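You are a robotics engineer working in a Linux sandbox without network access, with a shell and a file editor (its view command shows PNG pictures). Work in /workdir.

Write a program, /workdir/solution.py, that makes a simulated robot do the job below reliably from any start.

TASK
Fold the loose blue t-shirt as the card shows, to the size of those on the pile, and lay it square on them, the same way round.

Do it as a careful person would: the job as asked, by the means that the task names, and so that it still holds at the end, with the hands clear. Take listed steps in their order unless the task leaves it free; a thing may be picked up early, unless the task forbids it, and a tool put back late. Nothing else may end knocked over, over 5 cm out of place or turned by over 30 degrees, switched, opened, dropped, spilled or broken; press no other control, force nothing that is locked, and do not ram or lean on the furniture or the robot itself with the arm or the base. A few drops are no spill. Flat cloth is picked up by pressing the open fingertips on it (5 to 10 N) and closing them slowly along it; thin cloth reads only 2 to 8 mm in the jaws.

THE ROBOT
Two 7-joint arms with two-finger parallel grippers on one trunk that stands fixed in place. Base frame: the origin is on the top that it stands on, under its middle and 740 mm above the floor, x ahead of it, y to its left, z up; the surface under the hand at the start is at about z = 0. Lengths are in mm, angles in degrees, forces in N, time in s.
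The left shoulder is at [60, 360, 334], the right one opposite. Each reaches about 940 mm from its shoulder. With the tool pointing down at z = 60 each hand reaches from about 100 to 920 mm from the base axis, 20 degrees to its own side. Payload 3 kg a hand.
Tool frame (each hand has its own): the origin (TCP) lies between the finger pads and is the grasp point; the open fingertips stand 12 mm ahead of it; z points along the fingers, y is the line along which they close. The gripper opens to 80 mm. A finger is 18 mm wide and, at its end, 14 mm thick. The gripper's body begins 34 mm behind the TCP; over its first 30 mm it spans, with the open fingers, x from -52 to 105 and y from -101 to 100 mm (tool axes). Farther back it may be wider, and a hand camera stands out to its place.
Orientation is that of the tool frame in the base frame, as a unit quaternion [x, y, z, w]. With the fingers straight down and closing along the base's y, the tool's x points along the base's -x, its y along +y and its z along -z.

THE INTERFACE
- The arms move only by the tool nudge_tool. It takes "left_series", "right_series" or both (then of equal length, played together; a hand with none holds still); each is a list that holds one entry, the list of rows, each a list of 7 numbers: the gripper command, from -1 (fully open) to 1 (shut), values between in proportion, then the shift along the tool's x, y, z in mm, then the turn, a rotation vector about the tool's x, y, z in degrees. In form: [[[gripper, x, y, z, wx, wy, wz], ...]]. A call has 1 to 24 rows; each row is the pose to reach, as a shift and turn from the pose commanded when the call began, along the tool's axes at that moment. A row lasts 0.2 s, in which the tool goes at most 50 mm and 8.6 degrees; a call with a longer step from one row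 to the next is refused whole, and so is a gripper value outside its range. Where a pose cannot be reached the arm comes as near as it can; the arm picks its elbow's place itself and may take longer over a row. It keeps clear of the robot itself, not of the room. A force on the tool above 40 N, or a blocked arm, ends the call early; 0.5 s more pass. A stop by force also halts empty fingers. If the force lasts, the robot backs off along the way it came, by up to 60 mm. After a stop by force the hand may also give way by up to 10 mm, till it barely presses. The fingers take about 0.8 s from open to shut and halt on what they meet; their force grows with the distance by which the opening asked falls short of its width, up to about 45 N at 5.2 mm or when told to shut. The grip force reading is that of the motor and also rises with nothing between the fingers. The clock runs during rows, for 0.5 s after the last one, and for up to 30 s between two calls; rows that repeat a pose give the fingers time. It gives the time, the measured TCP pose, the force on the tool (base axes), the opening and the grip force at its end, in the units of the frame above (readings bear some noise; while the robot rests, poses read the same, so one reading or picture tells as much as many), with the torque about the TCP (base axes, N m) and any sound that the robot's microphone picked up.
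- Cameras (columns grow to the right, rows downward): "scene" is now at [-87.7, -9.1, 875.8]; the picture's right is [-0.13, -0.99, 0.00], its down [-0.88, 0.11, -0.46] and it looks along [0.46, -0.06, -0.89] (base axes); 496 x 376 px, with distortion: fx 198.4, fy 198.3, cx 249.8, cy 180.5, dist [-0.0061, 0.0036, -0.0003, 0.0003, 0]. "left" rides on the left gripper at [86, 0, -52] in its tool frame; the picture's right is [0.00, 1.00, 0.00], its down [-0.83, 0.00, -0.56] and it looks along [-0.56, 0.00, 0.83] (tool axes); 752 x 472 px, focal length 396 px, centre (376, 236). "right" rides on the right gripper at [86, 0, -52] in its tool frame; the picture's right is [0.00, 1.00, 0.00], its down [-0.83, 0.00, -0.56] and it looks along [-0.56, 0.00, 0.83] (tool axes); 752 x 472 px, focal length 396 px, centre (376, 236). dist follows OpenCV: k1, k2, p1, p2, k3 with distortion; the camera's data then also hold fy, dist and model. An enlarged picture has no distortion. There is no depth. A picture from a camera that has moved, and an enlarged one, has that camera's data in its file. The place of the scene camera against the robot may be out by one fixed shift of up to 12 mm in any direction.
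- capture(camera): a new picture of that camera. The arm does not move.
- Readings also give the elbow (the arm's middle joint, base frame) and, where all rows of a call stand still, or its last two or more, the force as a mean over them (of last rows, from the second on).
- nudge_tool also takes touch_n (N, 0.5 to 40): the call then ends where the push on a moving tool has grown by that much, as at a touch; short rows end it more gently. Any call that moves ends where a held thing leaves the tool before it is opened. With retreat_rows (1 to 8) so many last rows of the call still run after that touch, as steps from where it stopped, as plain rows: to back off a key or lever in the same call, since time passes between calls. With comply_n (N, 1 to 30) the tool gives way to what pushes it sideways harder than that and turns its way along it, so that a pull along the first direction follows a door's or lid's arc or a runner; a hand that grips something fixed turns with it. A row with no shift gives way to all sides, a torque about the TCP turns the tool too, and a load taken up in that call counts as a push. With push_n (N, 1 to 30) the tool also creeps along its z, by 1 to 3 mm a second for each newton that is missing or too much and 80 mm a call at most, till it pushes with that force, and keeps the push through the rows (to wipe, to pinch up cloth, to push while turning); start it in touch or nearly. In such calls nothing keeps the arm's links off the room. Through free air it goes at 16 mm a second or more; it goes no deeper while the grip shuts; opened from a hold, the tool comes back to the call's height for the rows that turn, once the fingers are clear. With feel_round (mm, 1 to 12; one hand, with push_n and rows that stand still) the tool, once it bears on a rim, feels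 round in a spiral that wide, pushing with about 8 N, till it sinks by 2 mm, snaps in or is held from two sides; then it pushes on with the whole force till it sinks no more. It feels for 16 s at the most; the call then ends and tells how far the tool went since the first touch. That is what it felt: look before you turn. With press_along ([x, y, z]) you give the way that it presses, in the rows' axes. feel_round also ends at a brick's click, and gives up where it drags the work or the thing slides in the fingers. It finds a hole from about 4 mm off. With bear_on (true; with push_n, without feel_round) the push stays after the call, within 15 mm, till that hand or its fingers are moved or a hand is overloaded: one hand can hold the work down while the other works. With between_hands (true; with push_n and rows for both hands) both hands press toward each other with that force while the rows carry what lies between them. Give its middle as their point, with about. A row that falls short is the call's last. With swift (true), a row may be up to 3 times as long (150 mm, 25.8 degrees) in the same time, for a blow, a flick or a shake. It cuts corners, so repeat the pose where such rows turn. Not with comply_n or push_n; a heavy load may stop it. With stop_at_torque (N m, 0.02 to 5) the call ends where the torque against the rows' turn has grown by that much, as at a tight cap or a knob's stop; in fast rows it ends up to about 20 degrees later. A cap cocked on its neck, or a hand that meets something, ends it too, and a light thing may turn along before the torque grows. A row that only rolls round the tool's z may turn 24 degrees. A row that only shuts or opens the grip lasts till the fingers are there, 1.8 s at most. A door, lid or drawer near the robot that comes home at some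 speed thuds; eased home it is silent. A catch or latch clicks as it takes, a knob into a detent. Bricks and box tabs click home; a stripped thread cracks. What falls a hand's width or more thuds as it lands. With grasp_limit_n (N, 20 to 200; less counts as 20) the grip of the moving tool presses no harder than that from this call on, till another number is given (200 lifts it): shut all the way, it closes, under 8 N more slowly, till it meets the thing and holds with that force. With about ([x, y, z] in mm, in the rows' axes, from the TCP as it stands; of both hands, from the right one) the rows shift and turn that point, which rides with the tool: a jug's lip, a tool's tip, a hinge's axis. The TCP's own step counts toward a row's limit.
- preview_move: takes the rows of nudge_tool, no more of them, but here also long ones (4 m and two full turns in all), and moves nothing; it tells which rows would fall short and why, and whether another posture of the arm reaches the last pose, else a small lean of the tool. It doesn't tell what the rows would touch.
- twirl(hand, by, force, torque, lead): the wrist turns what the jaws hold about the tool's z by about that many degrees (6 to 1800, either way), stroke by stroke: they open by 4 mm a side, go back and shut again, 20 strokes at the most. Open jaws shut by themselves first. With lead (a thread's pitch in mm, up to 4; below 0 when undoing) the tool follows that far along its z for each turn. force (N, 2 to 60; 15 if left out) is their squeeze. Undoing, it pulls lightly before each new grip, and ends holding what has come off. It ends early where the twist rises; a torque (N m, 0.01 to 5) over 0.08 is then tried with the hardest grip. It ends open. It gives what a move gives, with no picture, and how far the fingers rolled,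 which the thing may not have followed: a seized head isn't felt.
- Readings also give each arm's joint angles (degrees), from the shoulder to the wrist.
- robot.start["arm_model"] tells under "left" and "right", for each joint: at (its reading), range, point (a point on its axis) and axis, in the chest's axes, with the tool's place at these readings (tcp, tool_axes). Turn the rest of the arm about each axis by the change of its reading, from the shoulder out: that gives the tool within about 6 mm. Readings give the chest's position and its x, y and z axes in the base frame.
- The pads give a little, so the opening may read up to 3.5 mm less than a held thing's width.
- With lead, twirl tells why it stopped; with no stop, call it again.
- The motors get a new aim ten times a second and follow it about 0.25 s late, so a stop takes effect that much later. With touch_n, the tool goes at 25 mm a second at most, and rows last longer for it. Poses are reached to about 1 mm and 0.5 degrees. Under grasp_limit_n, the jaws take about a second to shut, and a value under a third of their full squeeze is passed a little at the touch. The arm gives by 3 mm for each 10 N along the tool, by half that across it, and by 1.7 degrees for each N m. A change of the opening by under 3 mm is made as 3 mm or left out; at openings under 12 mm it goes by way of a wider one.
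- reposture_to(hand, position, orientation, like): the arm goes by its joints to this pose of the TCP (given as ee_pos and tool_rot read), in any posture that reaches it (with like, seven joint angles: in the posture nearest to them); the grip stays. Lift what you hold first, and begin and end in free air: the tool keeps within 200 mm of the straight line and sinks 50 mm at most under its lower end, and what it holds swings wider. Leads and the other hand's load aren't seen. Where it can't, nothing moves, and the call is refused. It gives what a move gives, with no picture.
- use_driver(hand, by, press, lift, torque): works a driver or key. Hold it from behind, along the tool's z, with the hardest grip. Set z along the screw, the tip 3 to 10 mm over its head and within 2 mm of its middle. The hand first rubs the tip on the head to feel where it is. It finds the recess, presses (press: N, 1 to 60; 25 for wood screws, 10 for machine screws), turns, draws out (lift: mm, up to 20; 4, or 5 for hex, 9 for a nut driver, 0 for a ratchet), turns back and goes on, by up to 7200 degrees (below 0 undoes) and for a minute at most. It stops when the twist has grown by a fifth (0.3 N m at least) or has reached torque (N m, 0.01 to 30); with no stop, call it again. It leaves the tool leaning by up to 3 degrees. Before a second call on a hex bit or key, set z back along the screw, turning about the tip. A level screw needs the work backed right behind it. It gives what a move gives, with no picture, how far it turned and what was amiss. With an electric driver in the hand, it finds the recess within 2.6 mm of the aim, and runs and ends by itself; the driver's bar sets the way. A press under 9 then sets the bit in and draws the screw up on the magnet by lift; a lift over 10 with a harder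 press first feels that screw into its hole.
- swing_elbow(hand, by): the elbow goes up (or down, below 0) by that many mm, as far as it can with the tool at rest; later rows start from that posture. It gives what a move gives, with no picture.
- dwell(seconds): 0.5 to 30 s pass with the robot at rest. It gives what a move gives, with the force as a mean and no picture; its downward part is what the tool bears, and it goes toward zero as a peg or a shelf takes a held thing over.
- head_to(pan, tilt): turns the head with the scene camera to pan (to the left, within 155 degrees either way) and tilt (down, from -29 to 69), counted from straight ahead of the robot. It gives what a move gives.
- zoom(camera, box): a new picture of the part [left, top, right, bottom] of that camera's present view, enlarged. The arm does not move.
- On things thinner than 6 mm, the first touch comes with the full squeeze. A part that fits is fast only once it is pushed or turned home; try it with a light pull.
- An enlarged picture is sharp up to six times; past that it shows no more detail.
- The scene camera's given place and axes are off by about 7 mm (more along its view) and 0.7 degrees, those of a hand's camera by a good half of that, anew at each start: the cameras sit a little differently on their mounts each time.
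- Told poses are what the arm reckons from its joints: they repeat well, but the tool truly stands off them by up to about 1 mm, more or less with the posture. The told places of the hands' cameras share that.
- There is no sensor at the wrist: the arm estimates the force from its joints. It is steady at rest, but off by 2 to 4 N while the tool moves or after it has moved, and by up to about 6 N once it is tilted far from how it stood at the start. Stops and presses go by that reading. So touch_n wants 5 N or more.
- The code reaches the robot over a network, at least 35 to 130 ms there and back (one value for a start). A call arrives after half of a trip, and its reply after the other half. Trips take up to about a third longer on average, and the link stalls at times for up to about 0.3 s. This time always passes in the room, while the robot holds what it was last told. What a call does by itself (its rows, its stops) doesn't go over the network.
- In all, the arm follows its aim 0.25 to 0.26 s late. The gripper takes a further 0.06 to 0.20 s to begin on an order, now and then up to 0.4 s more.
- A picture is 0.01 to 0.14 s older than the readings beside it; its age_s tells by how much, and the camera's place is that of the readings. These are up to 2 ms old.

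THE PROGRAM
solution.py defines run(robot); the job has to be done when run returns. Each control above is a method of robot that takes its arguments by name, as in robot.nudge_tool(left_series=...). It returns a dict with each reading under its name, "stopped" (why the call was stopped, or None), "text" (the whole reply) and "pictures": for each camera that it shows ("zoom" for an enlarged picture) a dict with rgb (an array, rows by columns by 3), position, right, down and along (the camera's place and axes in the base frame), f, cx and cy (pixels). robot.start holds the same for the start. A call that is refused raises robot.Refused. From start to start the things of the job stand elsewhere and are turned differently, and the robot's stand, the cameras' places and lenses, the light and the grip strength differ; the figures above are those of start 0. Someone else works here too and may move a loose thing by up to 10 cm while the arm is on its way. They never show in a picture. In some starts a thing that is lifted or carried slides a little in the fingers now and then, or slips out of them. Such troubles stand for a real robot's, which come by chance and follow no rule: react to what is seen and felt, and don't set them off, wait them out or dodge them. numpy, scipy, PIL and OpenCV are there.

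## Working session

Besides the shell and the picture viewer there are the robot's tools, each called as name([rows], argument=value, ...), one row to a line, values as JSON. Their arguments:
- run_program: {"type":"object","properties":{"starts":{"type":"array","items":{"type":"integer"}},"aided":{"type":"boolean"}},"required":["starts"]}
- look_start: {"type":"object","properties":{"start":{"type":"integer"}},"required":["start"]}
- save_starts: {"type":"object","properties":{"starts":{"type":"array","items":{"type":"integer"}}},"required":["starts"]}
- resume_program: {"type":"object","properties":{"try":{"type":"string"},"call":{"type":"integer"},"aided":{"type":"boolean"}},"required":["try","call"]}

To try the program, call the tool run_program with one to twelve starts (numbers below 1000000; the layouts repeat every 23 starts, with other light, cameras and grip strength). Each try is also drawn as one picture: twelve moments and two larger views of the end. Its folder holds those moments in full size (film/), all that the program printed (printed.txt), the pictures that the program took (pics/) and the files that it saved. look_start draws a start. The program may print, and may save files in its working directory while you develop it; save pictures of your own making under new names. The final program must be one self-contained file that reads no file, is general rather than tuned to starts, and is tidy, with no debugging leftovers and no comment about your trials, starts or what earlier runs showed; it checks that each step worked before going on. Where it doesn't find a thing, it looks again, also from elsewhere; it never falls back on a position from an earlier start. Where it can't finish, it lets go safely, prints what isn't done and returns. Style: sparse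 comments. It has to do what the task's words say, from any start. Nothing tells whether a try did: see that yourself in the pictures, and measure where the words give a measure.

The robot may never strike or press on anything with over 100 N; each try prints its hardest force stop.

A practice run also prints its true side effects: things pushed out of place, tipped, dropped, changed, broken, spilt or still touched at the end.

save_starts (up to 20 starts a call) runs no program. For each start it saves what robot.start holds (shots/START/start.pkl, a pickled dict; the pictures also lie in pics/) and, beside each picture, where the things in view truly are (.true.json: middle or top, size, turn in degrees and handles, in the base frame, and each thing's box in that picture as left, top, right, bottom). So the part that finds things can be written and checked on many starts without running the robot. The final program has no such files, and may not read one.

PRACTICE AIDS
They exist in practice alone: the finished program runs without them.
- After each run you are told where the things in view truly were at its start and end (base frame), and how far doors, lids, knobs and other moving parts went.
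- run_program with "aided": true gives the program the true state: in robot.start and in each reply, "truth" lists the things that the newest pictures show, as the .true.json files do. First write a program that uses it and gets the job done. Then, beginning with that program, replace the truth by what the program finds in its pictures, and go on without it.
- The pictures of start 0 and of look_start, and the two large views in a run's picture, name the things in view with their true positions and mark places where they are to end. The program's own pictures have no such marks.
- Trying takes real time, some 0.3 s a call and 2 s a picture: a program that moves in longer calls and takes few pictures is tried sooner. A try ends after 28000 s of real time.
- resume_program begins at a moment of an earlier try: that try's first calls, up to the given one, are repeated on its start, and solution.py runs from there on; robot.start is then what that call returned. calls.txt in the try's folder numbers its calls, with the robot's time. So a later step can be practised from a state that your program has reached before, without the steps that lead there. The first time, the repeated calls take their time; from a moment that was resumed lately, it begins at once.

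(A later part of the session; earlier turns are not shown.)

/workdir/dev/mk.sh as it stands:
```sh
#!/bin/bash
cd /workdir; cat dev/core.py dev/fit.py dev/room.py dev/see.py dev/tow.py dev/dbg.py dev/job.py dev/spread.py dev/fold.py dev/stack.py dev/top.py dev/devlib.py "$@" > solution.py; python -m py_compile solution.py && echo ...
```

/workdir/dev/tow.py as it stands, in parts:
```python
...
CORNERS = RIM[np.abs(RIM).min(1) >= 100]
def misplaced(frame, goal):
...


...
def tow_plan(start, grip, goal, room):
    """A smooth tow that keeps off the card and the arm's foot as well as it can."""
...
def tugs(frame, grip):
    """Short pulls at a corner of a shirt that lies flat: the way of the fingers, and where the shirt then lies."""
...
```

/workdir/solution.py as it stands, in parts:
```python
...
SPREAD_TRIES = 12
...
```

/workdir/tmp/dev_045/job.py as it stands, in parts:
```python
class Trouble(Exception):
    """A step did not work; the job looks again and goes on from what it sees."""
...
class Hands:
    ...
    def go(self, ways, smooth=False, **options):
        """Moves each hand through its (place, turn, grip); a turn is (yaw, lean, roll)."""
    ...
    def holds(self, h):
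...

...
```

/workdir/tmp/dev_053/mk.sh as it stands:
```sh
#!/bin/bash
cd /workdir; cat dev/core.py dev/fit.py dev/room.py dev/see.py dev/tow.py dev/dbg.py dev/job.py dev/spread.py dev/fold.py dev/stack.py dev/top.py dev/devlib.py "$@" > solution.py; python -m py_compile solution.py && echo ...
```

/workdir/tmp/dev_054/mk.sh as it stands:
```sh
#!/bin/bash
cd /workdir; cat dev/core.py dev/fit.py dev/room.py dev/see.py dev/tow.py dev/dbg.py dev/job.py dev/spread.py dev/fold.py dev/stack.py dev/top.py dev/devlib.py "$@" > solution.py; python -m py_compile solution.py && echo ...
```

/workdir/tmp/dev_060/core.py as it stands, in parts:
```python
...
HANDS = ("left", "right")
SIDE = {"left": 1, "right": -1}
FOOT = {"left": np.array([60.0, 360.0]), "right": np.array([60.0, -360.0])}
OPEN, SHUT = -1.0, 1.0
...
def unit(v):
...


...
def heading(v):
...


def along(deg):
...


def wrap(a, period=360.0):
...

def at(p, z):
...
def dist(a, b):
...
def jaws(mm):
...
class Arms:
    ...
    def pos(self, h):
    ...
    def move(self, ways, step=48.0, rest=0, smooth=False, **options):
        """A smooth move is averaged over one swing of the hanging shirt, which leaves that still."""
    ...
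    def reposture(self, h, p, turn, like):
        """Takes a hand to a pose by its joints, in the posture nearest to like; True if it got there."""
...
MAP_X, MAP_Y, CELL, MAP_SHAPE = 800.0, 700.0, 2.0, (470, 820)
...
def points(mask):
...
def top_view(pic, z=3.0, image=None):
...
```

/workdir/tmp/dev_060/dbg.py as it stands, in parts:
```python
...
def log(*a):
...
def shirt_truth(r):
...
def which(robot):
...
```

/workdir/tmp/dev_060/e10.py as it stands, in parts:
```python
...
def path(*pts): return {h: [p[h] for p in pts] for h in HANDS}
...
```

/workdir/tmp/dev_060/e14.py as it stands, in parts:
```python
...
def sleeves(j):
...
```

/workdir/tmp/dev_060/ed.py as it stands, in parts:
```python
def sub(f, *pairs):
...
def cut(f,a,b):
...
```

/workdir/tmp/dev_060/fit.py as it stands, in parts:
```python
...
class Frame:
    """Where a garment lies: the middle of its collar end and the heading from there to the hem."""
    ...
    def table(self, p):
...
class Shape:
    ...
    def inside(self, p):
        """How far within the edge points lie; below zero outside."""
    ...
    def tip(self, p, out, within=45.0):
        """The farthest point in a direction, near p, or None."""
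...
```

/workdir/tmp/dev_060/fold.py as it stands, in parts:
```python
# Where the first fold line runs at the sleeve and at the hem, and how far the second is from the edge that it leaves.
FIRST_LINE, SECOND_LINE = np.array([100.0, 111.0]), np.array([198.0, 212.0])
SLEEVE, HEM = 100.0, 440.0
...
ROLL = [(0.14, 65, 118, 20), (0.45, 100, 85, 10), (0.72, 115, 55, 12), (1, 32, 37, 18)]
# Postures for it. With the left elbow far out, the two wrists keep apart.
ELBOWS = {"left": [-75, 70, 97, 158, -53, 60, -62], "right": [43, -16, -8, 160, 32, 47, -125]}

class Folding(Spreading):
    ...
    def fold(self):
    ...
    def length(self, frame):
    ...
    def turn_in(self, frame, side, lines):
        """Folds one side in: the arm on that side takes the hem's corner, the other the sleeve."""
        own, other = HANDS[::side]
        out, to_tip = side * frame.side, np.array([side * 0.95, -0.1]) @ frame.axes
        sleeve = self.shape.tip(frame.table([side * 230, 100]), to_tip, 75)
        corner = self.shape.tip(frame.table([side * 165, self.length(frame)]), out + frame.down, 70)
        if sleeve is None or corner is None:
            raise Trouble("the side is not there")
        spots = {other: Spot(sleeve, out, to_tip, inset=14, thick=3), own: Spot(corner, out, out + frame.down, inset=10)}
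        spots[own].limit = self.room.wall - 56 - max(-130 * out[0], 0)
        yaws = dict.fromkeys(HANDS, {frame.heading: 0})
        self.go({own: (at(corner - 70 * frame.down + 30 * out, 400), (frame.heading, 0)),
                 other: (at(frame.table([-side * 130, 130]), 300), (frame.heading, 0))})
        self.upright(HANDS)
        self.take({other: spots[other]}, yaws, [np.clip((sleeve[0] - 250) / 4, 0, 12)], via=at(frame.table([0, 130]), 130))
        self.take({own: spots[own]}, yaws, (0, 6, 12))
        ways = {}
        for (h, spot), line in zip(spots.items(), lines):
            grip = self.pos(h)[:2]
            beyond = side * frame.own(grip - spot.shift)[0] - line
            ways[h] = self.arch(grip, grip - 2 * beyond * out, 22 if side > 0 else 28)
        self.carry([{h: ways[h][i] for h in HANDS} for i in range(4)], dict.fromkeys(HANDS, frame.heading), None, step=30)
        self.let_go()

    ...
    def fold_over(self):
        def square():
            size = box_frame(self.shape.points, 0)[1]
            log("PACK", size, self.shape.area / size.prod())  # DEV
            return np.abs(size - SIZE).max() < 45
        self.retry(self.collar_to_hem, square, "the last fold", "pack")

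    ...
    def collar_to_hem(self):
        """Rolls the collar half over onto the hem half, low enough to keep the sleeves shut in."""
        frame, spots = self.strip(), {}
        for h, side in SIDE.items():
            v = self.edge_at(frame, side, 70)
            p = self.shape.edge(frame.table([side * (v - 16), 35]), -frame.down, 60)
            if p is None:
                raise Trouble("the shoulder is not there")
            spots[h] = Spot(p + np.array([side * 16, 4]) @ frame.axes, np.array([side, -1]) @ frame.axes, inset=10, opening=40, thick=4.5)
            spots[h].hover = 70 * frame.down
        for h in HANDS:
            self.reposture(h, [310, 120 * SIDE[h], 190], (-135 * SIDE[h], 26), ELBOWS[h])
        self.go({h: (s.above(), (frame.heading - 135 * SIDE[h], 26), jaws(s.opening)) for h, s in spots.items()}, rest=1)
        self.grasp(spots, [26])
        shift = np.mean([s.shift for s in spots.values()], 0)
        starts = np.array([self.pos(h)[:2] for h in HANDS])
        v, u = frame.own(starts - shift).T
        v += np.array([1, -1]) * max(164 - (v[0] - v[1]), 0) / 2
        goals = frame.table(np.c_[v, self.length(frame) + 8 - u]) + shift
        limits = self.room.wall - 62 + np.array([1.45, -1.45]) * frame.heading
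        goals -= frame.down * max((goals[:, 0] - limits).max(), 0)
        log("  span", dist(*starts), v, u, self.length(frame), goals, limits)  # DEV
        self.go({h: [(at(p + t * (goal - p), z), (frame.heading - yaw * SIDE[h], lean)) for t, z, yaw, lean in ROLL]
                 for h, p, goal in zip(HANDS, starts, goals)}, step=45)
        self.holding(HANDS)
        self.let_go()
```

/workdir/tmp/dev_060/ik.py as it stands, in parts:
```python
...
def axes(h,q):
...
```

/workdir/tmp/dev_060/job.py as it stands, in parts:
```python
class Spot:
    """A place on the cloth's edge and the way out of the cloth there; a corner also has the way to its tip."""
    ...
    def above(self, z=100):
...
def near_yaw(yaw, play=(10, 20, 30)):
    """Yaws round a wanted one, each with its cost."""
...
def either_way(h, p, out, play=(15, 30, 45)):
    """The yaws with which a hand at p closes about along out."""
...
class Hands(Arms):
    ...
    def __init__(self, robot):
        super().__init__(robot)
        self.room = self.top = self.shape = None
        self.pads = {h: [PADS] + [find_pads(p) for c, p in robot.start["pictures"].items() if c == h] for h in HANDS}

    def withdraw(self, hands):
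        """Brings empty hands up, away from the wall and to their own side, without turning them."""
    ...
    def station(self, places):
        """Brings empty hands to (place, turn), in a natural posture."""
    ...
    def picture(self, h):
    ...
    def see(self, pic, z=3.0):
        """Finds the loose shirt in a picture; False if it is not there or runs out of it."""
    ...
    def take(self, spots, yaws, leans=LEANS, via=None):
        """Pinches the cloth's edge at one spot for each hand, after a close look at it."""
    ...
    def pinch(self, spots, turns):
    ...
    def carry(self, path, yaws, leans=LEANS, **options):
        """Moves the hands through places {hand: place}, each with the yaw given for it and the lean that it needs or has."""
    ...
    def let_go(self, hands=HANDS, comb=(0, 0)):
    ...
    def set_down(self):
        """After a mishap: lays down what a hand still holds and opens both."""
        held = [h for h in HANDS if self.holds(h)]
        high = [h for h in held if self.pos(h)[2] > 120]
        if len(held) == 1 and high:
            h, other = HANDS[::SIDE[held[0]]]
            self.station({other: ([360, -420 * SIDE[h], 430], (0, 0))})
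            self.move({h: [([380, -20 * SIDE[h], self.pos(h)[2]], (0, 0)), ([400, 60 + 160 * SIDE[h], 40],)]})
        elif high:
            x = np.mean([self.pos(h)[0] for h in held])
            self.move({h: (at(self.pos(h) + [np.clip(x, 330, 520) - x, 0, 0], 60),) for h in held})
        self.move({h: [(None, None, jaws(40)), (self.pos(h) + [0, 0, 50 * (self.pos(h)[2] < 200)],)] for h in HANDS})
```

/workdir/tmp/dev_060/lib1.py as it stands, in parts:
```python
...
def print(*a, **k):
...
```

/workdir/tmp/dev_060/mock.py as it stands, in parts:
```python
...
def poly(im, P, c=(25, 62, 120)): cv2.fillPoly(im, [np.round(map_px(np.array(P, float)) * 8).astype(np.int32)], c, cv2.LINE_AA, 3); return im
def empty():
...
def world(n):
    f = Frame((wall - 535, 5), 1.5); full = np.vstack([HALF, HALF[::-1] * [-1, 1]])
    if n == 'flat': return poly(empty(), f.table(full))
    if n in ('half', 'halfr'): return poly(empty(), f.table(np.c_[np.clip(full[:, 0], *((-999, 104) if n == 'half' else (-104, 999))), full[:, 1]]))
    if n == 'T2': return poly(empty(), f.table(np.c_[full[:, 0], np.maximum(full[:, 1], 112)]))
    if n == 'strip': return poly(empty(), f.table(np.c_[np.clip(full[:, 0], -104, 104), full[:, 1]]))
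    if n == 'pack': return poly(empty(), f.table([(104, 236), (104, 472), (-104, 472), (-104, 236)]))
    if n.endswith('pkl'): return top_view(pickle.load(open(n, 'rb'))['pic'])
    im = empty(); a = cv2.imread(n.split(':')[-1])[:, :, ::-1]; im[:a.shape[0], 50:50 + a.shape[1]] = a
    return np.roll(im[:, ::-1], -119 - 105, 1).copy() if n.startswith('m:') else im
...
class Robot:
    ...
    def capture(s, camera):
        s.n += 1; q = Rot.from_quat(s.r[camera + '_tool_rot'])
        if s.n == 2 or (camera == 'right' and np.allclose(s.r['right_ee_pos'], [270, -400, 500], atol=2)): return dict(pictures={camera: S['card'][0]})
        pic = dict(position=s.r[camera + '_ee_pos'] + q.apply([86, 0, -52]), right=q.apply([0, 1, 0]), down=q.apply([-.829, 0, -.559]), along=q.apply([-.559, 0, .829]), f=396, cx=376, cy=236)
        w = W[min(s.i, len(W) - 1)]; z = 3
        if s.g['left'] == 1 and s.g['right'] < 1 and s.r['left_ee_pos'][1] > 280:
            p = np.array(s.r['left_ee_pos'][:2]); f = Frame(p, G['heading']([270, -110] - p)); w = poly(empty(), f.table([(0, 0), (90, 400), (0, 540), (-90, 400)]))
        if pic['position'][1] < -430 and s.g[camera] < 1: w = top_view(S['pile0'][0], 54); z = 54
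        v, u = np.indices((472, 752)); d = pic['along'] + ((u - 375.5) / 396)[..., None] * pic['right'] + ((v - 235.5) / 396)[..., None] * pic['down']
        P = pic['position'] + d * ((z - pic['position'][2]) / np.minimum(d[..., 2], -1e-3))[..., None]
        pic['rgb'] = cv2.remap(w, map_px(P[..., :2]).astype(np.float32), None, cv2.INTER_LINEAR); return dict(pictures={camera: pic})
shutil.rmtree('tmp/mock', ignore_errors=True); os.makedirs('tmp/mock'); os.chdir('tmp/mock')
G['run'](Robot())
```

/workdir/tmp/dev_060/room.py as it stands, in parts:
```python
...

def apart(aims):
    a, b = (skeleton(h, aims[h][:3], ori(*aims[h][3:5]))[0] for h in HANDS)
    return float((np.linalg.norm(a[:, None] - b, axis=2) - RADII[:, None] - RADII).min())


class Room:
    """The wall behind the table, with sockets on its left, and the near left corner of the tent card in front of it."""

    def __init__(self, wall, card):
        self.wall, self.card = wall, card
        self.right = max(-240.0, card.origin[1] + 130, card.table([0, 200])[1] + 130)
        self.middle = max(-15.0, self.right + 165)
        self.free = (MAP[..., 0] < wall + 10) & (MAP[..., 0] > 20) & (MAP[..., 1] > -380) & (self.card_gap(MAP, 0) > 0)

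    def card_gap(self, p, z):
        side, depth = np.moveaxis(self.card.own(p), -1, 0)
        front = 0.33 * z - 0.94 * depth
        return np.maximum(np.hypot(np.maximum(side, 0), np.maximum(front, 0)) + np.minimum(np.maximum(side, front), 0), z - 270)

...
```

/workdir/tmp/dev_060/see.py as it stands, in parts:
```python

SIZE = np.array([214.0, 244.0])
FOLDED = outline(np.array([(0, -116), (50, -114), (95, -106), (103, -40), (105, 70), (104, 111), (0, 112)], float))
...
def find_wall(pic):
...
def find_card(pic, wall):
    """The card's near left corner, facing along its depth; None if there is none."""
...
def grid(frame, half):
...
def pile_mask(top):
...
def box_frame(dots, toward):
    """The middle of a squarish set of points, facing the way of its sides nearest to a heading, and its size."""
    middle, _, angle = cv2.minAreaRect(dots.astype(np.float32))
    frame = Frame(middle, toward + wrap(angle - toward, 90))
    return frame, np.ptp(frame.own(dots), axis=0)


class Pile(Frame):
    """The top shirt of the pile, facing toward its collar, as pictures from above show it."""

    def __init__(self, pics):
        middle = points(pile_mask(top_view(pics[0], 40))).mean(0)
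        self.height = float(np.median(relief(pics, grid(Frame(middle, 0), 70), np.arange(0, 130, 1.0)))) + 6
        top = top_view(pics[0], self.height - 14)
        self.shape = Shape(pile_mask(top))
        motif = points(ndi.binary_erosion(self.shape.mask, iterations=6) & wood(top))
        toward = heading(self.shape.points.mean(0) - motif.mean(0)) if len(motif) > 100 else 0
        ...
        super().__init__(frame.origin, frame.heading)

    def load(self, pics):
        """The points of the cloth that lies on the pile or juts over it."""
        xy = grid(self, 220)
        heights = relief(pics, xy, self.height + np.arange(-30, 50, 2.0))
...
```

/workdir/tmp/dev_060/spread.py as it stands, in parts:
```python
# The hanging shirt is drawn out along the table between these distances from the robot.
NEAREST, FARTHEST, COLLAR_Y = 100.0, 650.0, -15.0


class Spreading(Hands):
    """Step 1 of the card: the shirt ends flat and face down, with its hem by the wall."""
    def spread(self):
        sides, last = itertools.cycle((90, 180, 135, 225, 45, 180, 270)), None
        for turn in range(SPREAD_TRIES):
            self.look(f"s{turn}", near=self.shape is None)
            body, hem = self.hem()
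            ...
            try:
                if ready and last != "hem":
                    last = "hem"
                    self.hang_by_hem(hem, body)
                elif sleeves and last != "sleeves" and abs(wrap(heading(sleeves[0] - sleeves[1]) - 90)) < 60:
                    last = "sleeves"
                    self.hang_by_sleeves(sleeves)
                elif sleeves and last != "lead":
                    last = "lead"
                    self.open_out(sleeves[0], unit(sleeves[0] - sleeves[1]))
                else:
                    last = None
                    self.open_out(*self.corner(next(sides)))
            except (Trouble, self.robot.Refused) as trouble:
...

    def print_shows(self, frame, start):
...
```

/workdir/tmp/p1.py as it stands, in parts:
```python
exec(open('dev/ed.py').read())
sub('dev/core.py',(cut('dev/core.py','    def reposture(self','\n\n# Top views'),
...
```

```bash
cd /workdir; sed -i 's/self\.room\.wall/self.wall/g' dev/job.py dev/spread.py dev/fold.py dev/stack.py; cat > dev/stack.py <<'E'


# The fingers' height over the pile, by the way that is left to go.
TOW_LEFT, TOW_HEIGHT = (0, 24, 75, 150, 225, 420, 560), (28, 50, 85, 95, 85, 60, 0)
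# The shirt stretches behind the fingers; the aim allows for it.
LANDING = (-5, 3)
CARD_VIEWS = ([270, -400, 500], [270, -520, 520], [300, -250, 520])


class Stacking(Folding):
    """Brings the folded shirt onto the pile."""

    def stack(self):
        start, size = box_frame(self.shape.points, 0)
        self.survey_card()
        self.survey_pile()
        self.station({"right": ([330, -330, 400], (-45, 0))})
        self.tow(start, size)
        self.square_up()

    def survey_card(self):
        for place in CARD_VIEWS:
            if dist(self.pos("right"), place) > 5:
                self.station({"right": (place, (0, -5))})
            card = find_card(self.picture("right"), self.wall)
            if card:
                self.room = Room(self.wall, card)
                log("room", self.wall, card.origin, card.heading)  # DEV
                return
        raise Trouble("the card is not to be seen")

    def look_down(self, p):
        """A picture of a place, from as nearly above it as the right arm gets."""
        x = max(p[0] + 53, 170)
        self.station({"right": ([x, p[1], 480], (0, -27 - np.degrees((x - 53 - p[0]) / 500)))})
        return self.picture("right")

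    def survey_pile(self):
        for place in ((140, -600), (140, -780), (400, -650)):
            mask = pile_mask(top_view(self.look_down(place), 50))
            if mask.sum() * CELL ** 2 > 20000:
                pics = [self.look_down(points(mask).mean(0) + [0, d]) for d in (50, -50)]
                self.pile = Pile(pics)
                pickle.dump(dict(pics=pics, truth=self.reply.get("truth")), open("pile.pkl", "wb")); log("pile", self.pile.origin, self.pile.heading, self.pile.height, self.pile_truth())  # DEV
                return
        raise Trouble("the pile is not to be seen")

    def pile_truth(self):  # DEV
        return [(t["centre"], t["yaw"] + 90) for t in self.reply.get("truth") or [] if t["name"].startswith("folded") and t["centre"][2] > 45]  # DEV

    def tow(self, start, size):
        """Tows the shirt by the outer corner of its fold, which keeps its layers together."""
        out = np.array([-1, -1]) @ start.axes
        corner = self.shape.tip(start.table(-size / 2), out, 60)
        if corner is None:
            raise Trouble("the fold has no corner")
        spot = Spot(corner, out, out, inset=20, opening=44, thick=6)
        self.take({"right": spot}, {"right": near_yaw(heading(out) + 90, (10, 20))})
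        start, yaw = Frame(start.origin + spot.shift, start.heading), self.turn("right")[0]
        hand, pull = tow_plan(start, self.pos("right")[:2], Frame(self.pile.table(LANDING), self.pile.heading), self.room)
        gone = np.linspace(0, len(hand) - 1, len(hand)) * dist(*hand[:2])
        log("TOW", start.origin, start.heading, size, start.own(hand[0]), hand[-1], gone[-1])  # DEV
        pickle.dump(dict(hand=hand, pull=pull, start=(start.origin, start.heading), size=size, pile=(self.pile.origin, self.pile.heading, self.pile.height), card=(self.room.card.origin, self.room.card.heading)), open(fresh("plan"), "wb"))  # DEV
        heights = np.minimum(self.pile.height + np.interp(gone[-1] - gone, TOW_LEFT, TOW_HEIGHT), 40 + 0.8 * gone)
        self.carry([{"right": at(p, z)} for p, z in zip(hand, heights)], [{"right": yaw + a} for a in pull - pull[0]], step=45)
        self.let_go(["right"], comb=10 * along(pull[-1]))

    def load(self):
        """The points of the loose shirt on the pile and beside it."""
        pics = [self.look_down(self.pile.origin + d) for d in ([0, 60], [60, 0], [0, 0])]
        pickle.dump(dict(pics=pics[::-1], truth=self.reply.get("truth"), pile=(self.pile.origin, self.pile.heading, self.pile.height)), open(fresh("tow"), "wb"))  # DEV
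        t = shirt_truth(self.reply)  # DEV
        if t: log("   END", self.pile.own(t["corners"]).round().astype(int), "top", t["top_z"], self.pile_truth())  # DEV
        return self.pile.load(pics[::-1])

    def load_corner(self, dots, out):
        """The spot of a load that lies farthest one way, the hand's turn there and its margin."""
        spot = Spot(dots[dots @ out > (dots @ out).max() - 3].mean(0), out, out, inset=14, opening=40)
        spot.thick = self.pile.height + 2 if self.pile.shape.inside(spot.middle())[0] > -30 else 3
        return spot, *self.room.turn("right", [spot.above(12), spot.above()], either_way("right", spot.p, out, (15, 30)))

    def nip(self, spot, turn):
        self.go({"right": [(at(spot.middle(), 345), turn, jaws(spot.opening)), (spot.above(60),)]})
        self.pinch({"right": spot}, {"right": turn})
        return self.holds("right")

    def square_up(self):
        """Measures how the shirt lies on the pile, and pulls a corner that is short of its place."""
        for left in (2, 1, 0):
            dots = self.load()
            frame, size = box_frame(dots, self.pile.heading)
            off, own = misplaced(frame, self.pile), self.pile.own(dots)
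            edges = np.abs(np.r_[-own.min(0), own.max(0)] - np.tile(SIZE, 2) / 2).max()
            log(self.now["t"], "LANDED", self.pile.own(frame.origin), frame.heading - self.pile.heading, size, off, own.min(0), own.max(0), edges, filled(dots, size))  # DEV
            if np.abs(size - SIZE).max() > TOLERANCE or filled(dots, size) < 0.86:
                raise Trouble("the shirt does not lie neatly on the pile")
            if max(off + 4, edges) <= TOLERANCE - 2 or not left or not self.tug(dots, frame):
                break
        if max(off, edges) > TOLERANCE or FORCE.pop():  # DEV
            raise Trouble("the shirt does not lie square on the pile")

    def tug(self, dots, frame):
        """Pulls at the corner that helps most; False if none does."""
        found = [(misplaced(frame, self.pile) - 3, None, None, None)]
        for corner in CORNERS:
            spot, turn, margin = self.load_corner(dots, unit(np.sign(corner) @ frame.axes))
            if margin > 0:
                found += [(misplaced(end, self.pile) + 0.05 * dist(way, 0), spot, turn, way) for way, end in tugs(frame, spot.middle())]
        gain, spot, turn, way = min(found, key=lambda f: f[0])
        if spot is None:
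            return False
        log("TUG", self.pile.own(spot.p), way @ self.pile.axes.T, gain)  # DEV
        if self.nip(spot, turn):
            self.go({"right": [(self.pos("right") + at((way - 6 * spot.out) * t, z),) for t, z in ((0.2, 8), (0.8, 12), (1, 6))]}, step=10)
        self.let_go(["right"], comb=4 * spot.out)
        return True

    def fetch(self):
        """Lifts the shirt off the pile, or from beside it, and lays it on the open table again."""
        for toward in (-135, -45, -90, 0, 180, 45):
            dots = self.load()
            if len(dots) * CELL ** 2 < 8000:
                return
            spot, turn, margin = self.load_corner(dots, along(self.pile.heading + toward))
            log("FETCH", spot.p, np.array(turn), margin)  # DEV
            if margin > 0 and self.nip(spot, turn):
                over = FOOT["right"] + 290 * unit(dots.mean(0) - FOOT["right"])
                way = [at(spot.middle(), 150), at(over, 420), at(over, 560), [230, -540, 600], [290, -360, 600], [300, -60, 600], [450, 40, 200], [520, 60, 40]]
                self.carry([{"right": p} for p in way], [{"right": turn[0] * t} for t in (1, 0.8, 0.6, 0.3, 0, 0, 0, 0)])
                return self.let_go(["right"])
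            self.let_go(["right"])
        raise Trouble("the shirt does not come off the pile")
E
cat > dev/top.py <<'E'


ROUNDS = 4


class Job(Stacking):
    def survey(self):
        self.go({h: (at(self.pos(h), 430),) for h in HANDS})
        for y in (70, -40, 200):
            self.go({"left": ([350, y, 620], (0, -27)), "right": (CARD_VIEWS[0], (0, -5))}, rest=2)
            self.wall = find_wall(self.picture("left"))
            if self.wall:
                return self.survey_card()
        raise Trouble("the table's far edge is not to be seen")

    def attempt(self):
        if self.room is None:
            self.survey()
        if self.pile:
            self.fetch()
        self.spread()
        log("FLAT")  # DEV
        self.fold()
        self.stack()

    def work(self):
        for _ in range(ROUNDS):
            try:
                self.attempt()
                print("Done: the shirt lies folded and square on the pile.")
                return
            except (Trouble, self.robot.Refused) as trouble:
                amiss = trouble
                log(self.now["t"], "ROUND FAILED", str(trouble)[:200])  # DEV
                self.set_down()
            if self.now["t"] > PATIENCE:
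                break
        self.withdraw(HANDS)
        print(f"Not done: {amiss}.")
E
cat > dev/main.py <<'E'


FORCE = [False] * 9
def run(robot):
    try: Job(robot).work()
    except Exception: log("CRASH", traceback.format_exc()[-900:])
E
cat >> dev/dbg.py <<'E'
def fresh(tag):
    import os
    return next(f"{tag}{i}.pkl" for i in range(99) if not os.path.exists(f"{tag}{i}.pkl"))
E
python - <<'E'
exec(open('dev/ed.py').read())
sub('dev/job.py',("        self.room = self.top = self.shape = None\n","        self.wall = self.room = self.pile = self.top = self.shape = None\n"),
("""        high = [h for h in held if self.pos(h)[2] > 120]
        if len(held) == 1 and high:""","""        high = [h for h in held if self.pos(h)[2] > 120]
        if held == ["right"] and self.pos("right")[1] < -330:
            self.move({"right": (at(self.pos("right"), min(self.pos("right")[2], 110)),)}, touch_n=15)
        elif len(held) == 1 and high:"""),
("""            if z < 370 or x > self.wall - 200:""","""            if z < 370 or x > wall - 200:"""),
("""np.clip(x, 300, self.wall - 260)""","""np.clip(x, 300, wall - 260)"""),
("""min(x, self.wall - 75), y""","""min(x, wall - 75), y"""),
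("""        ways = {}
        for h in hands:
            x, y, z = self.pos(h)""","""        ways, wall = {}, self.wall or np.inf
        for h in hands:
            x, y, z = self.pos(h)"""))
sub('dev/room.py',("        front = 0.33 * z - 0.94 * depth\n","        front = 0.33 * z - 0.94 * np.minimum(depth, 220 - depth)\n"))
cut('dev/room.py',"def apart(aims):","class Room:")
sub('dev/see.py',("SIZE = np.array([214.0, 244.0])","SIZE, TOLERANCE = np.array([214.0, 244.0]), 18.0"),
("""    middle, _, angle = cv2.minAreaRect""","""    if len(dots) < 100:
        raise Trouble("no shirt is to be seen there")
    middle, _, angle = cv2.minAreaRect"""),
("""class Pile(Frame):""","""def filled(dots, size):
    \"\"\"The share of its box that the hull of a set of points fills.\"\"\"
    return cv2.contourArea(cv2.convexHull(dots.astype(np.float32))) / size.prod()


class Pile(Frame):"""),
("xy = grid(self, 220)","xy = grid(self, 260)"))
sub('dev/spread.py',("""        sides, last = itertools.cycle((90, 180, 135, 225, 45, 180, 270)), None
        for turn in range(SPREAD_TRIES):
""","""        sides, tried = itertools.cycle((90, 180, 135, 225, 45, 180, 270)), [None]
        while self.now["t"] < PATIENCE:
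            turn = len(tried) - 1  # DEV
"""),
("""                if ready and last != "hem":
                    last = "hem"
""","""                if ready and tried[-1] != "hem":
                    tried.append("hem")
"""),
("""sleeves and last != "sleeves" and abs(wrap(heading(sleeves[0] - sleeves[1]) - 90)) < 60:
                    last = "sleeves"
""","""sleeves and tried[-1] != "sleeves" and abs(wrap(heading(sleeves[0] - sleeves[1]) - 90)) < 60:
                    tried.append("sleeves")
"""),
("""sleeves and last != "lead":
                    last = "lead"
""","""sleeves and tried[-2:] != ["lead"] * 2:
                    tried.append("lead")
"""),
("                    last = None\n","                    tried.append(\"corner\")\n"),
("NEAREST, FARTHEST, COLLAR_Y = 100.0, 650.0, -15.0\n","NEAREST, FARTHEST, COLLAR_Y = 100.0, 650.0, -15.0\n# The robot's seconds after which it does not begin anew.\nPATIENCE = 1800\n"))
sub('dev/fold.py',("np.array([198.0, 212.0])","np.array([198.0, 209.0])"),
("""            size = box_frame(self.shape.points, 0)[1]
            log("PACK", size, self.shape.area / size.prod())  # DEV
            return np.abs(size - SIZE).max() < 45
""","""            frame, size = box_frame(self.shape.points, 0)
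            face_up = self.print_shows(Frame(frame.table([0, size[1] / 2]), frame.heading + 180), 110)
            log("PACK", size, self.shape.area / size.prod(), face_up)  # DEV
            return np.abs(size - SIZE + 5).max() < TOLERANCE and self.shape.area > 0.88 * size.prod() and face_up
"""),
("""        for h in HANDS:
            self.reposture(h, [310, 120 * SIDE[h], 190], (-135 * SIDE[h], 26), ELBOWS[h])
""","""        self.go({"left": ([300, 150, 540], (0, 0))})
        for h in HANDS:
            self.reposture(h, [310, 120 * SIDE[h], 230], (-135 * SIDE[h], 26), ELBOWS[h])
"""),
("self.length(frame) + 8 - u]) + shift","self.length(frame) - u] + AHEAD_OF_TOW) + shift"),
("# Postures for it.","# The collar half is laid this far to the left and beyond the hem, since it slides back when the shirt is towed.\nAHEAD_OF_TOW = (7, 12)\n# Postures for it."),
('"left": [-75, 70, 97, 158, -53, 60, -62]','"left": [-76, 71, 102, 157, -48, 64, -62]'))
E
cat dev/ed.py; grep -n "apart" dev/*.py | head; dev/mk.sh dev/main.py; sed -i 's/if s.n == 2 or (camera/if (camera/' dev/mock.py; timeout 500 python dev/mock.py 0 runs/052_start9/k03_s1.pkl T2 flat half strip pack; cut -c1-170 tmp/mock/log.txt | grep -v "^  " | head -40
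```

```text
def sub(f, *pairs):
    s=open(f).read()
    for a,b in pairs:
        assert s.count(a)==1,(f,a,s.count(a)); s=s.replace(a,b)
    open(f,'w').write(s)
def cut(f,a,b):
    s=open(f).read(); i=s.index(a); return s[i:s.index(b,i)] if b else s[i:]
dev/e30.py:13:                    s += ("x" if "short" in t else "o") + f"{j.room.margin('left', *P['left'])[0]:.0f}/{apart(P):.0f} "
dev/f2.py:5:        P = {h: (ways[h][i][0], ori(*ways[h][i][1])) for h in HANDS}; m = [round(j.room.margin(h, *P[h])[0]) for h in HANDS] + [round(apart(P))]
dev/fold.py:10:# Postures for it. With the left elbow far out, the two wrists keep apart.
dev/room.py:22:def apart(aims):
dev/tow.py:47:        # At the open end, a pull across only draws the layers apart.
ok
Not done: the shirt does not come to lie flat.
room 674.0 [416.4, -339.7] -10.3
5.0 STATE 0 area 0.2 up None body None frame None sleeves False
OPEN_OUT [186.0, 14.0] [0.1, 1.0]
49.4 STATE 1 area 0.7 up False body None frame 317 sleeves True
SLEEVES [[582.8, 318.9], [233.6, -79.1]]
71.4 STATE 2 area 0.79 up False body 2 frame 2 sleeves True
HEM [[606.9, 186.3], [616.7, -157.0]]
97.2 STATE 3 area 1.01 up False body 2 frame 2 sleeves True
FLAT
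PACK [215.7, 244.9] 1.0 False
161.8 ROUND FAILED the last fold did not come out neat
163.8 STATE 0 area 0.33 up None body None frame None sleeves False
OPEN_OUT [590.0, 124.0] [0.7, 0.7]
202.8 STATE 1 area 0.33 up None body None frame None sleeves False
OPEN_OUT [340.0, 116.0] [-0.7, 0.7]
241.2 STATE 2 area 0.33 up None body None frame None sleeves False
OPEN_OUT [340.0, 116.0] [-0.7, 0.7]
279.6 STATE 3 area 0.33 up None body None frame None sleeves False
OPEN_OUT [348.0, -104.0] [-0.7, -0.8]
318.2 STATE 4 area 0.33 up None body None frame None sleeves False
OPEN_OUT [588.0, 124.0] [0.7, 0.8]
357.2 STATE 5 area 0.33 up None body None frame None sleeves False
OPEN_OUT [334.0, 114.0] [-0.8, 0.6]
361.8 TROUBLE the cloth is not where it was
368.8 STATE 6 area 0.33 up None body None frame None sleeves False
OPEN_OUT [340.0, -104.0] [-0.7, -0.8]
372.0 TROUBLE the cloth is not where it was
377.4 STATE 7 area 0.33 up None body None frame None sleeves False
OPEN_OUT [580.0, 124.0] [0.7, 0.8]
416.4 STATE 8 area 0.33 up None body None frame None sleeves False
OPEN_OUT [332.0, 116.0] [-0.7, 0.7]
454.8 STATE 9 area 0.33 up None body None frame None sleeves False
OPEN_OUT [332.0, 116.0] [-0.7, 0.7]
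457.8 TROUBLE the cloth is not where it was
463.0 STATE 10 area 0.33 up None body None frame None sleeves False
OPEN_OUT [340.0, -104.0] [-0.6, -0.8]
466.2 TROUBLE the cloth is not where it was
471.6 STATE 11 area 0.33 up None body None frame None sleeves False
OPEN_OUT [580.0, 124.0] [0.7, 0.8]
510.6 STATE 12 area 0.33 up None body None frame None sleeves False
```

```bash
cd /workdir; python - <<'E'
exec(open('dev/ed.py').read())
sub('dev/room.py',(cut('dev/room.py',"def apart(aims):","class Room:"),""))
sub('dev/mock.py',("    if n == 'pack': return poly(empty(), f.table([(104, 236), (104, 472), (-104, 472), (-104, 236)]))","    if n == 'pack': return poly(poly(empty(), f.table([(104, 236), (104, 472), (-104, 472), (-104, 236)])), f.table([(40, 260), (40, 340), (-40, 340), (-40, 260)]), (150, 110, 40))"),
("G['run'](Robot())","""if os.environ.get('LOAD'):
    L = [pickle.load(open('/workdir/' + os.environ['LOAD'] + f'/{n}.pkl', 'rb')) for n in ('pile', 'tow0')]; P = G['Pile'](L[0]['pics']); dots = P.own(P.load(L[1]['pics']))
    G['Pile'].load = lambda s, pics: s.table(dots)
G['Job'].work.__globals__['PATIENCE'] = float(os.environ.get('T', 300))
G['run'](Robot())"""))
E
dev/mk.sh dev/main.py; for r in 69 71; do LOAD=runs/060_start$r timeout 500 python dev/mock.py 0 runs/052_start9/k03_s1.pkl T2 flat half strip pack; cut -c1-170 tmp/mock/log.txt | sed -n '/^PACK/,$p' | grep -v "fine\|hem\|shoulders" | head -24; done
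cat > tmp/t58.py <<'E'
import runpy,pickle,glob,numpy as np
G=runpy.run_path('solution.py'); J=G['Job'].__new__(G['Job'])
for f in sorted(glob.glob('runs/06*_start*/k*_pack.pkl')+glob.glob('runs/054_start*/k*_pack.pkl')):
    d=pickle.load(open(f,'rb')); J.room=G['Room'](d['wall'],G['Frame'](*d['card'])); J.see(d['pic']); frame,size=G['box_frame'](J.shape.points,0)
    print(f[5:16],size.round(),J.print_shows(G['Frame'](frame.table([0,size[1]/2]),frame.heading+180),110),end=' | ')
E
python tmp/t58.py
```

```text
ok
Not done: the shirt does not come to lie flat.
PACK [215.7, 244.9] 1.0 True
room 674.0 [416.4, -339.7] -10.3
pile [23.5, -593.8] -1.13 60.0 []
  take right [380.0, -83.4] [-43.5, 0.0] 41.25
  take right [400.0, -75.4] [-43.5, 0.0] 43.06
  pinch 176.0 {'right': ([400.0, -75.4, 16.4], 3, 0.0)}
TOW [502.3, 17.5] 1.47 [215.7, 244.9] [-90.2, -104.6] [-80.0, -687.1] 841.01
192.2 LANDED [-13.5, 7.7] -7.55 [221.8, 250.6] 29.58 [-132.0, -128.0] [94.0, 140.0] 25.0 0.92
TUG [86.2, -100.0] [-8.0, -26.6] 10.76
  pinch 200.4 {'right': ([-66.5, -517.0, 75.4], 3, 0.0)}
212.4 LANDED [-13.5, 7.7] -7.55 [221.8, 250.6] 29.58 [-132.0, -128.0] [94.0, 140.0] 25.0 0.92
TUG [86.2, -100.0] [-8.0, -26.6] 10.76
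  pinch 220.6 {'right': ([-66.5, -517.0, 75.4], 3, 0.0)}
232.6 LANDED [-13.5, 7.7] -7.55 [221.8, 250.6] 29.58 [-132.0, -128.0] [94.0, 140.0] 25.0 0.92
232.6 ROUND FAILED the shirt does not lie square on the pile
FETCH [-100.1, -683.2] [-46.1, 0.0] 18.91
  pinch 243.2 {'right': ([-90.0, -673.4, 72.4], 3, 0.0)}
258.6 STATE 0 area 0.33 up None body None frame None sleeves False
OPEN_OUT [590.0, 124.0] [0.7, 0.7]
  take left [579.3, 112.1] [-41.8, 0.0] 14.64
  take left [575.1, 142.0] [-41.8, 0.0] 18.9
  pinch 265.0 {'left': ([575.0, 142.0, 13.9], 3, 0.0)}
  take right [288.5, -68.9] [-21.9, 0.0] 27.14
  take right [287.7, -69.7] [-21.9, 0.0] 26.69
Not done: the shirt does not come to lie flat.
PACK [215.7, 244.9] 1.0 True
room 674.0 [416.4, -339.7] -10.3
pile [23.5, -593.8] -1.13 60.0 []
  take right [380.0, -83.4] [-43.5, 0.0] 41.25
  take right [400.0, -75.4] [-43.5, 0.0] 43.06
  pinch 176.0 {'right': ([400.0, -75.4, 16.4], 3, 0.0)}
TOW [502.3, 17.5] 1.47 [215.7, 244.9] [-90.2, -104.6] [-80.0, -687.1] 841.01
192.2 LANDED [8.9, -12.6] 5.19 [225.3, 243.0] 22.15 [-100.0, -138.0] [130.0, 116.0] 23.0 0.9
TUG [78.4, -135.8] [15.2, 3.8] 16.38
  pinch 200.0 {'right': ([-100.1, -521.9, 75.3], 3, 0.0)}
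211.4 LANDED [8.9, -12.6] 5.19 [225.3, 243.0] 22.15 [-100.0, -138.0] [130.0, 116.0] 23.0 0.9
TUG [78.4, -135.8] [15.2, 3.8] 16.38
  pinch 219.2 {'right': ([-100.0, -522.0, 75.3], 3, 0.0)}
230.6 LANDED [8.9, -12.6] 5.19 [225.3, 243.0] 22.15 [-100.0, -138.0] [130.0, 116.0] 23.0 0.9
230.6 ROUND FAILED the shirt does not lie square on the pile
FETCH [-97.6, -687.8] [-46.1, 0.0] 20.14
  pinch 241.2 {'right': ([-87.3, -678.2, 72.4], 3, 0.0)}
256.8 STATE 0 area 0.33 up None body None frame None sleeves False
OPEN_OUT [590.0, 124.0] [0.7, 0.7]
  take left [579.3, 112.1] [-41.8, 0.0] 14.64
  take left [575.1, 142.0] [-41.8, 0.0] 18.9
  pinch 263.2 {'left': ([575.0, 142.0, 13.9], 3, 0.0)}
  take right [288.5, -68.9] [-21.9, 0.0] 27.14
  take right [287.7, -69.7] [-21.9, 0.0] 26.69
054_start46 [215. 478.] False | 054_start46 [228. 244.] True | 054_start49 [216. 382.] False | 054_start52 [218. 477.] False | 054_start52 [238. 238.] True | 054_start53 [213. 485.] False | 054_start53 [220. 244.] True | 054_start55 [222. 363.] False | 054_start57 [269. 160.] False | 054_start57 [263. 173.] False | 054_start57 [259. 200.] False | 054_start57 [256. 214.] False | 054_start58 [210. 478.] False | 054_start58 [220. 252.] False | 054_start60 [220. 240.] True | 054_start61 [213. 486.] False | 054_start61 [222. 235.] True | 054_start62 [223. 247.] True | 054_start64 [219. 236.] True | 054_start68 [216. 244.] True | 060_start69 [206. 242.] True | 060_start71 [212. 246.] True | 060_start72 [214. 236.] True | 060_start75 [209. 239.] True | 060_start78 [206. 242.] True | 060_start79 [210. 240.] True | 060_start80 [215. 249.] True | 060_start81 [210. 239.] True | 060_start83 [206. 237.] True | 060_start87 [209. 238.] True | 060_start88 [209. 238.] True | 
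```

```bash
cd /workdir; python - <<'E'
exec(open('dev/ed.py').read())
sub('dev/stack.py',("""        if self.nip(spot, turn):
            self.go({"right": [(self.pos("right") + at((way""","""        if self.nip(spot, turn):
            self.move({"right": [(self.pos("right") + at((way"""),
("""        self.go({"right": [(at(spot.middle(), 345), turn, jaws(spot.opening)), (spot.above(60),)]})
        self.pinch({"right": spot}, {"right": turn})
        return self.holds("right")
""","""        \"\"\"Pinches a spot by the pile; False if the hand does not get there or stays empty.\"\"\"
        over = FOOT["right"] + unit(spot.p - FOOT["right"]) * max(dist(spot.p, FOOT["right"]), 300)
        try:
            self.go({"right": [(at(over, 400), (turn[0], 0), jaws(spot.opening)), (at((over + spot.p) / 2, 240), turn), (spot.above(60),)]})
            self.pinch({"right": spot}, {"right": turn})
        except Trouble:
            return False
        return self.holds("right")
"""))
E
cat > dev/e34.py <<'E'


FORCE = [False] * 9
def run(robot):
  try:
    j = Job(robot); j.survey()
    j.station({"left": ([j.wall - 290, 70, 620], (0, -27)), "right": ([360, -420, 430], (0, 0))})
    j.go({"left": ([300, 150, 540], (0, 0))})
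    for h in HANDS: log(j.reposture(h, [310, 120 * SIDE[h], 230], (-135 * SIDE[h], 26), ELBOWS[h]))
    j.go({h: ([245, 80 * SIDE[h] - 15, 104], (-135 * SIDE[h], 26)) for h in HANDS}); j.go({h: ([175, 80 * SIDE[h] - 15, 25],) for h in HANDS})
    j.go({h: [([175 + t * 430, 82 * SIDE[h] - 15, z], (-yaw * SIDE[h], lean)) for t, z, yaw, lean in ROLL] for h in HANDS}, step=45)
    j.station({"left": ([j.wall - 290, 70, 620], (0, -27)), "right": ([360, -420, 430], (0, 0))})
    j.survey_pile()
    for o, hd in ((j.pile.origin, j.pile.heading), ((63, -587), 3), ((120, -582), -13), ((53, -653), -20), ((187, -587), 12), ((262, -540), 14)):
        f = Frame(o, hd); dots = f.table(np.stack(np.meshgrid(np.arange(-100, 101, 2.), np.arange(-116, 117, 2.)), -1).reshape(-1, 2))
        for c in ((1, -1), (1, 1)):
            spot, turn, margin = j.load_corner(dots, unit(np.array(c) @ f.axes)); spot.thick = 80
            turn, margin = j.room.turn("right", [at(spot.middle(), 76), spot.above(84)], either_way("right", spot.p, spot.out, (15, 30)))
            log("CORNER", np.array(o), c, spot.p, np.array(turn), margin)
            if margin > 0:
                j.station({"right": ([170, o[1], 480], (0, -27))})
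                over = FOOT["right"] + unit(spot.p - FOOT["right"]) * max(dist(spot.p, FOOT["right"]), 300)
                ok = j.move({"right": [(at(over, 400), (turn[0], 0), jaws(spot.opening)), (at((over + spot.p) / 2, 240), turn), (spot.above(44),)]}) and j.move({"right": (at(spot.middle(), 82),)})
                log("   ok", ok, j.now["right_joint angles"]); j.let_go(["right"])
  except Exception: log("CRASH", traceback.format_exc()[-900:])
E
dev/mk.sh dev/e34.py
```

```text
ok
```

resume_program(try="055_start0", call=20)

```text
start 0: the program ran to its end; ended at 207 s after 86 calls; force stops 0; side effects: crew shirt on the floor; picture: runs/061_start0/film.png
truly, at the start (base frame, mm): blue t-shirt middle [185.0, -132.0, 26.0], its own corners (two of the hem, then the upper outer ends) [[127.0, -147.0, 6.0], [159.0, -104.0, 2.0], [190.0, -166.0, 1.0], [203.0, 13.0, 7.0]], the middle of its top edge [229.0, -99.0, 2.0], 21% lying open; folding card middle [467.0, -567.0, 133.0], turned -100.0 degrees; folded blue t-shirt middle [20.0, -588.0, 10.0], turned -93.0 degrees
truly, at the end (base frame, mm): folding card middle [467.0, -567.0, 133.0], turned -100.0 degrees; folded blue t-shirt middle [17.0, -590.0, 52.0], turned -91.0 degrees; folded blue t-shirt middle [27.0, -591.0, 31.0], turned -90.0 degrees; folded blue t-shirt middle [20.0, -588.0, 10.0], turned -93.0 degrees
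```

```bash
cd /workdir; d=$(ls -d runs/061*); cut -c1-260 $d/log.txt; grep repost $d/trace.txt | cut -c1-150
```

```text
room 678.0 [415.2, -341.9] -10.11
True
True
pile [23.1, -594.3] -1.42 61.0 []
CORNER [23.1, -594.3] (1, -1) [-89.1, -492.8] [-136.4, -36.0] 15.79
   ok True [-120.1, -1.6, -15.2, 167.1, 0.6, 50.4, 0.8]
CORNER [23.1, -594.3] (1, 1) [140.2, -498.5] [-46.4, -36.0] 0.22
92.8 SHORT right [24.2, -503.0, 196.2, -136.4, -35.9, 0.0] aim [300.0, -502.9, 380.0, -136.4, -36.0, 0.0] [-152.7, -49.9, 41.9, 173.7, 32.3, 90.0, -9.0]  can: row 4 (row 4: the arm would meet the robot's body; short by 11.0 mm and 0.0 degrees)
   ok True [-120.5, -16.3, 72.1, 173.5, 14.4, 49.4, -20.8]
CORNER [63, -587] (1, -1) [-56.7, -494.5] [-132.0, -36.0] 7.43
   ok True [-118.7, -4.1, -9.9, 170.4, 1.9, 49.8, 2.1]
CORNER [63, -587] (1, 1) [172.3, -482.5] [-42.0, -36.0] 2.87
121.3 SHORT right [54.7, -503.3, 200.4, -132.1, -35.8, -0.1] aim [300.0, -503.8, 380.0, -132.0, -36.0, 0.0] [-57.3, -83.2, -73.2, 173.9, -39.2, 98.0, 69.8]  can: row 4 (row 4: the arm would meet the robot's body; short by 18.0 mm and 0.0 degrees)
   ok True [-90.4, -7.4, 44.7, 172.5, 2.6, 49.1, -8.0]
CORNER [120, -582] (1, -1) [30.5, -460.1] [62.0, 36.0] -18.88
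CORNER [120, -582] (1, 1) [253.9, -511.7] [-58.0, -30.0] 21.68
   ok True [-101.4, -1.0, 57.3, 164.2, 10.4, 46.1, 4.3]
CORNER [53, -653] (1, -1) [-21.0, -521.1] [-140.0, -36.0] 8.42
   ok True [-109.9, -3.7, -11.7, 169.9, 13.4, 49.3, 6.5]
CORNER [53, -653] (1, 1) [194.5, -599.5] [-65.0, -18.0] 16.82
   ok True [-85.7, -2.4, 22.8, 166.3, 2.4, 33.8, -0.5]
CORNER [187, -587] (1, -1) [54.3, -514.3] [-93.0, -36.0] 0.84
   ok True [-120.1, -7.5, 33.3, 173.4, 8.9, 49.4, -3.5]
CORNER [187, -587] (1, 1) [278.6, -466.6] [-33.0, -30.0] 23.0
   ok True [-101.5, -0.2, 71.5, 163.6, 2.5, 46.5, 0.9]
CORNER [262, -540] (1, -1) [126.9, -472.0] [-91.0, -36.0] -11.26
CORNER [262, -540] (1, 1) [349.4, -416.5] [-31.0, -18.0] 22.38
   ok True [-97.7, -48.7, 96.4, 158.1, 65.1, 65.0, -31.2]
44.0 repost right [360.0, -420.1, 429.6] q[-10, -47, -1, 145, -1, 82, -11] None
49.9 repost left [309.9, 119.9, 229.6] q[-77, 71, 103, 157, -47, 64, -62] None
53.2 repost right [309.3, -119.8, 230.1] q[39, -23, -6, 159, 30, 53, -121] None
69.2 repost left [388.4, 70.4, 619.4] q[8, 0, 24, 74, 18, 128, 41] None
74.5 repost right [193.4, -599.7, 480.1] q[-70, -43, 17, 134, -12, 102, -60] None
76.7 repost right [169.8, -543.8, 480.0] q[-74, -52, 25, 139, -14, 109, -64] None
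79.2 repost right [169.5, -643.0, 479.5] q[-70, -35, 16, 131, -23, 103, -60] None
81.5 repost right [170.4, -594.2, 480.1] q[-72, -46, 16, 137, -12, 102, -63] None
98.5 repost right [169.9, -594.4, 479.7] q[-72, -47, 16, 137, -12, 102, -63] None
110.2 repost right [169.7, -586.8, 480.2] q[-72, -48, 16, 137, -12, 102, -63] None
129.0 repost right [170.1, -586.6, 480.0] q[-72, -48, 17, 137, -12, 102, -63] None
139.4 repost right [169.6, -581.8, 479.8] q[-72, -49, 17, 138, -12, 103, -64] None
150.4 repost right [169.4, -652.8, 480.0] q[-70, -37, 11, 131, -17, 98, -62] None
167.1 repost right [169.7, -653.1, 480.2] q[-70, -37, 11, 131, -17, 98, -62] None
178.3 repost right [170.0, -587.0, 480.2] q[-72, -48, 16, 137, -12, 102, -63] None
191.6 repost right [169.9, -586.9, 479.9] q[-72, -48, 17, 137, -12, 102, -64] None
201.9 repost right [169.8, -540.1, 479.8] q[-74, -56, 21, 140, -8, 107, -66] None
```

```bash
cd /workdir; python - <<'E'
exec(open('dev/ed.py').read())
sub('dev/stack.py',("""        over = FOOT["right"] + unit(spot.p - FOOT["right"]) * max(dist(spot.p, FOOT["right"]), 300)
        try:""","""        over = off_foot(spot.p)
        try:"""),
("""        self.let_go(["right"], comb=10 * along(pull[-1]))
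""","""        self.leave(10 * along(pull[-1]))

    def leave(self, comb=(0, 0)):
        self.let_go(["right"], comb)
        self.move({"right": (at(off_foot(self.pos("right")[:2]), 400), (self.turn("right")[0], 0), OPEN)})
"""),
("""        self.let_go(["right"], comb=4 * spot.out)""","""        self.leave(4 * spot.out)"""),
("""            self.let_go(["right"])
        raise""","""            if margin > 0:
                self.leave()
        raise"""),
("""over = FOOT["right"] + 290 * unit(dots.mean(0) - FOOT["right"])""","""over = off_foot(dots.mean(0))"""),
("""class Stacking(Folding):""","""def off_foot(p):
    \"\"\"The nearest place to p over which the right hand moves freely past its own arm.\"\"\"
    return FOOT["right"] + unit(p - FOOT["right"]) * max(dist(p, FOOT["right"]), 300)


class Stacking(Folding):"""))
sub('dev/main.py',("    try: Job","    FORCE.append(which(robot) in (8, 15, 21))\n    try: Job"))
E
dev/mk.sh dev/main.py; T=250 LOAD=runs/060_start69 timeout 500 python dev/mock.py 0 runs/052_start9/k03_s1.pkl T2 flat half strip pack; grep -E "CRASH|Error|ROUND|FETCH|TUG" tmp/mock/log.txt
```

```text
ok
Not done: the shirt does not come to lie flat.
TUG [86.2, -100.0] [-8.0, -26.6] 10.76
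TUG [86.2, -100.0] [-8.0, -26.6] 10.76
232.0 ROUND FAILED the shirt does not lie square on the pile
FETCH [-100.1, -683.2] [-46.1, 0.0] 18.91
253.8 ROUND FAILED the shirt does not come to lie flat
```

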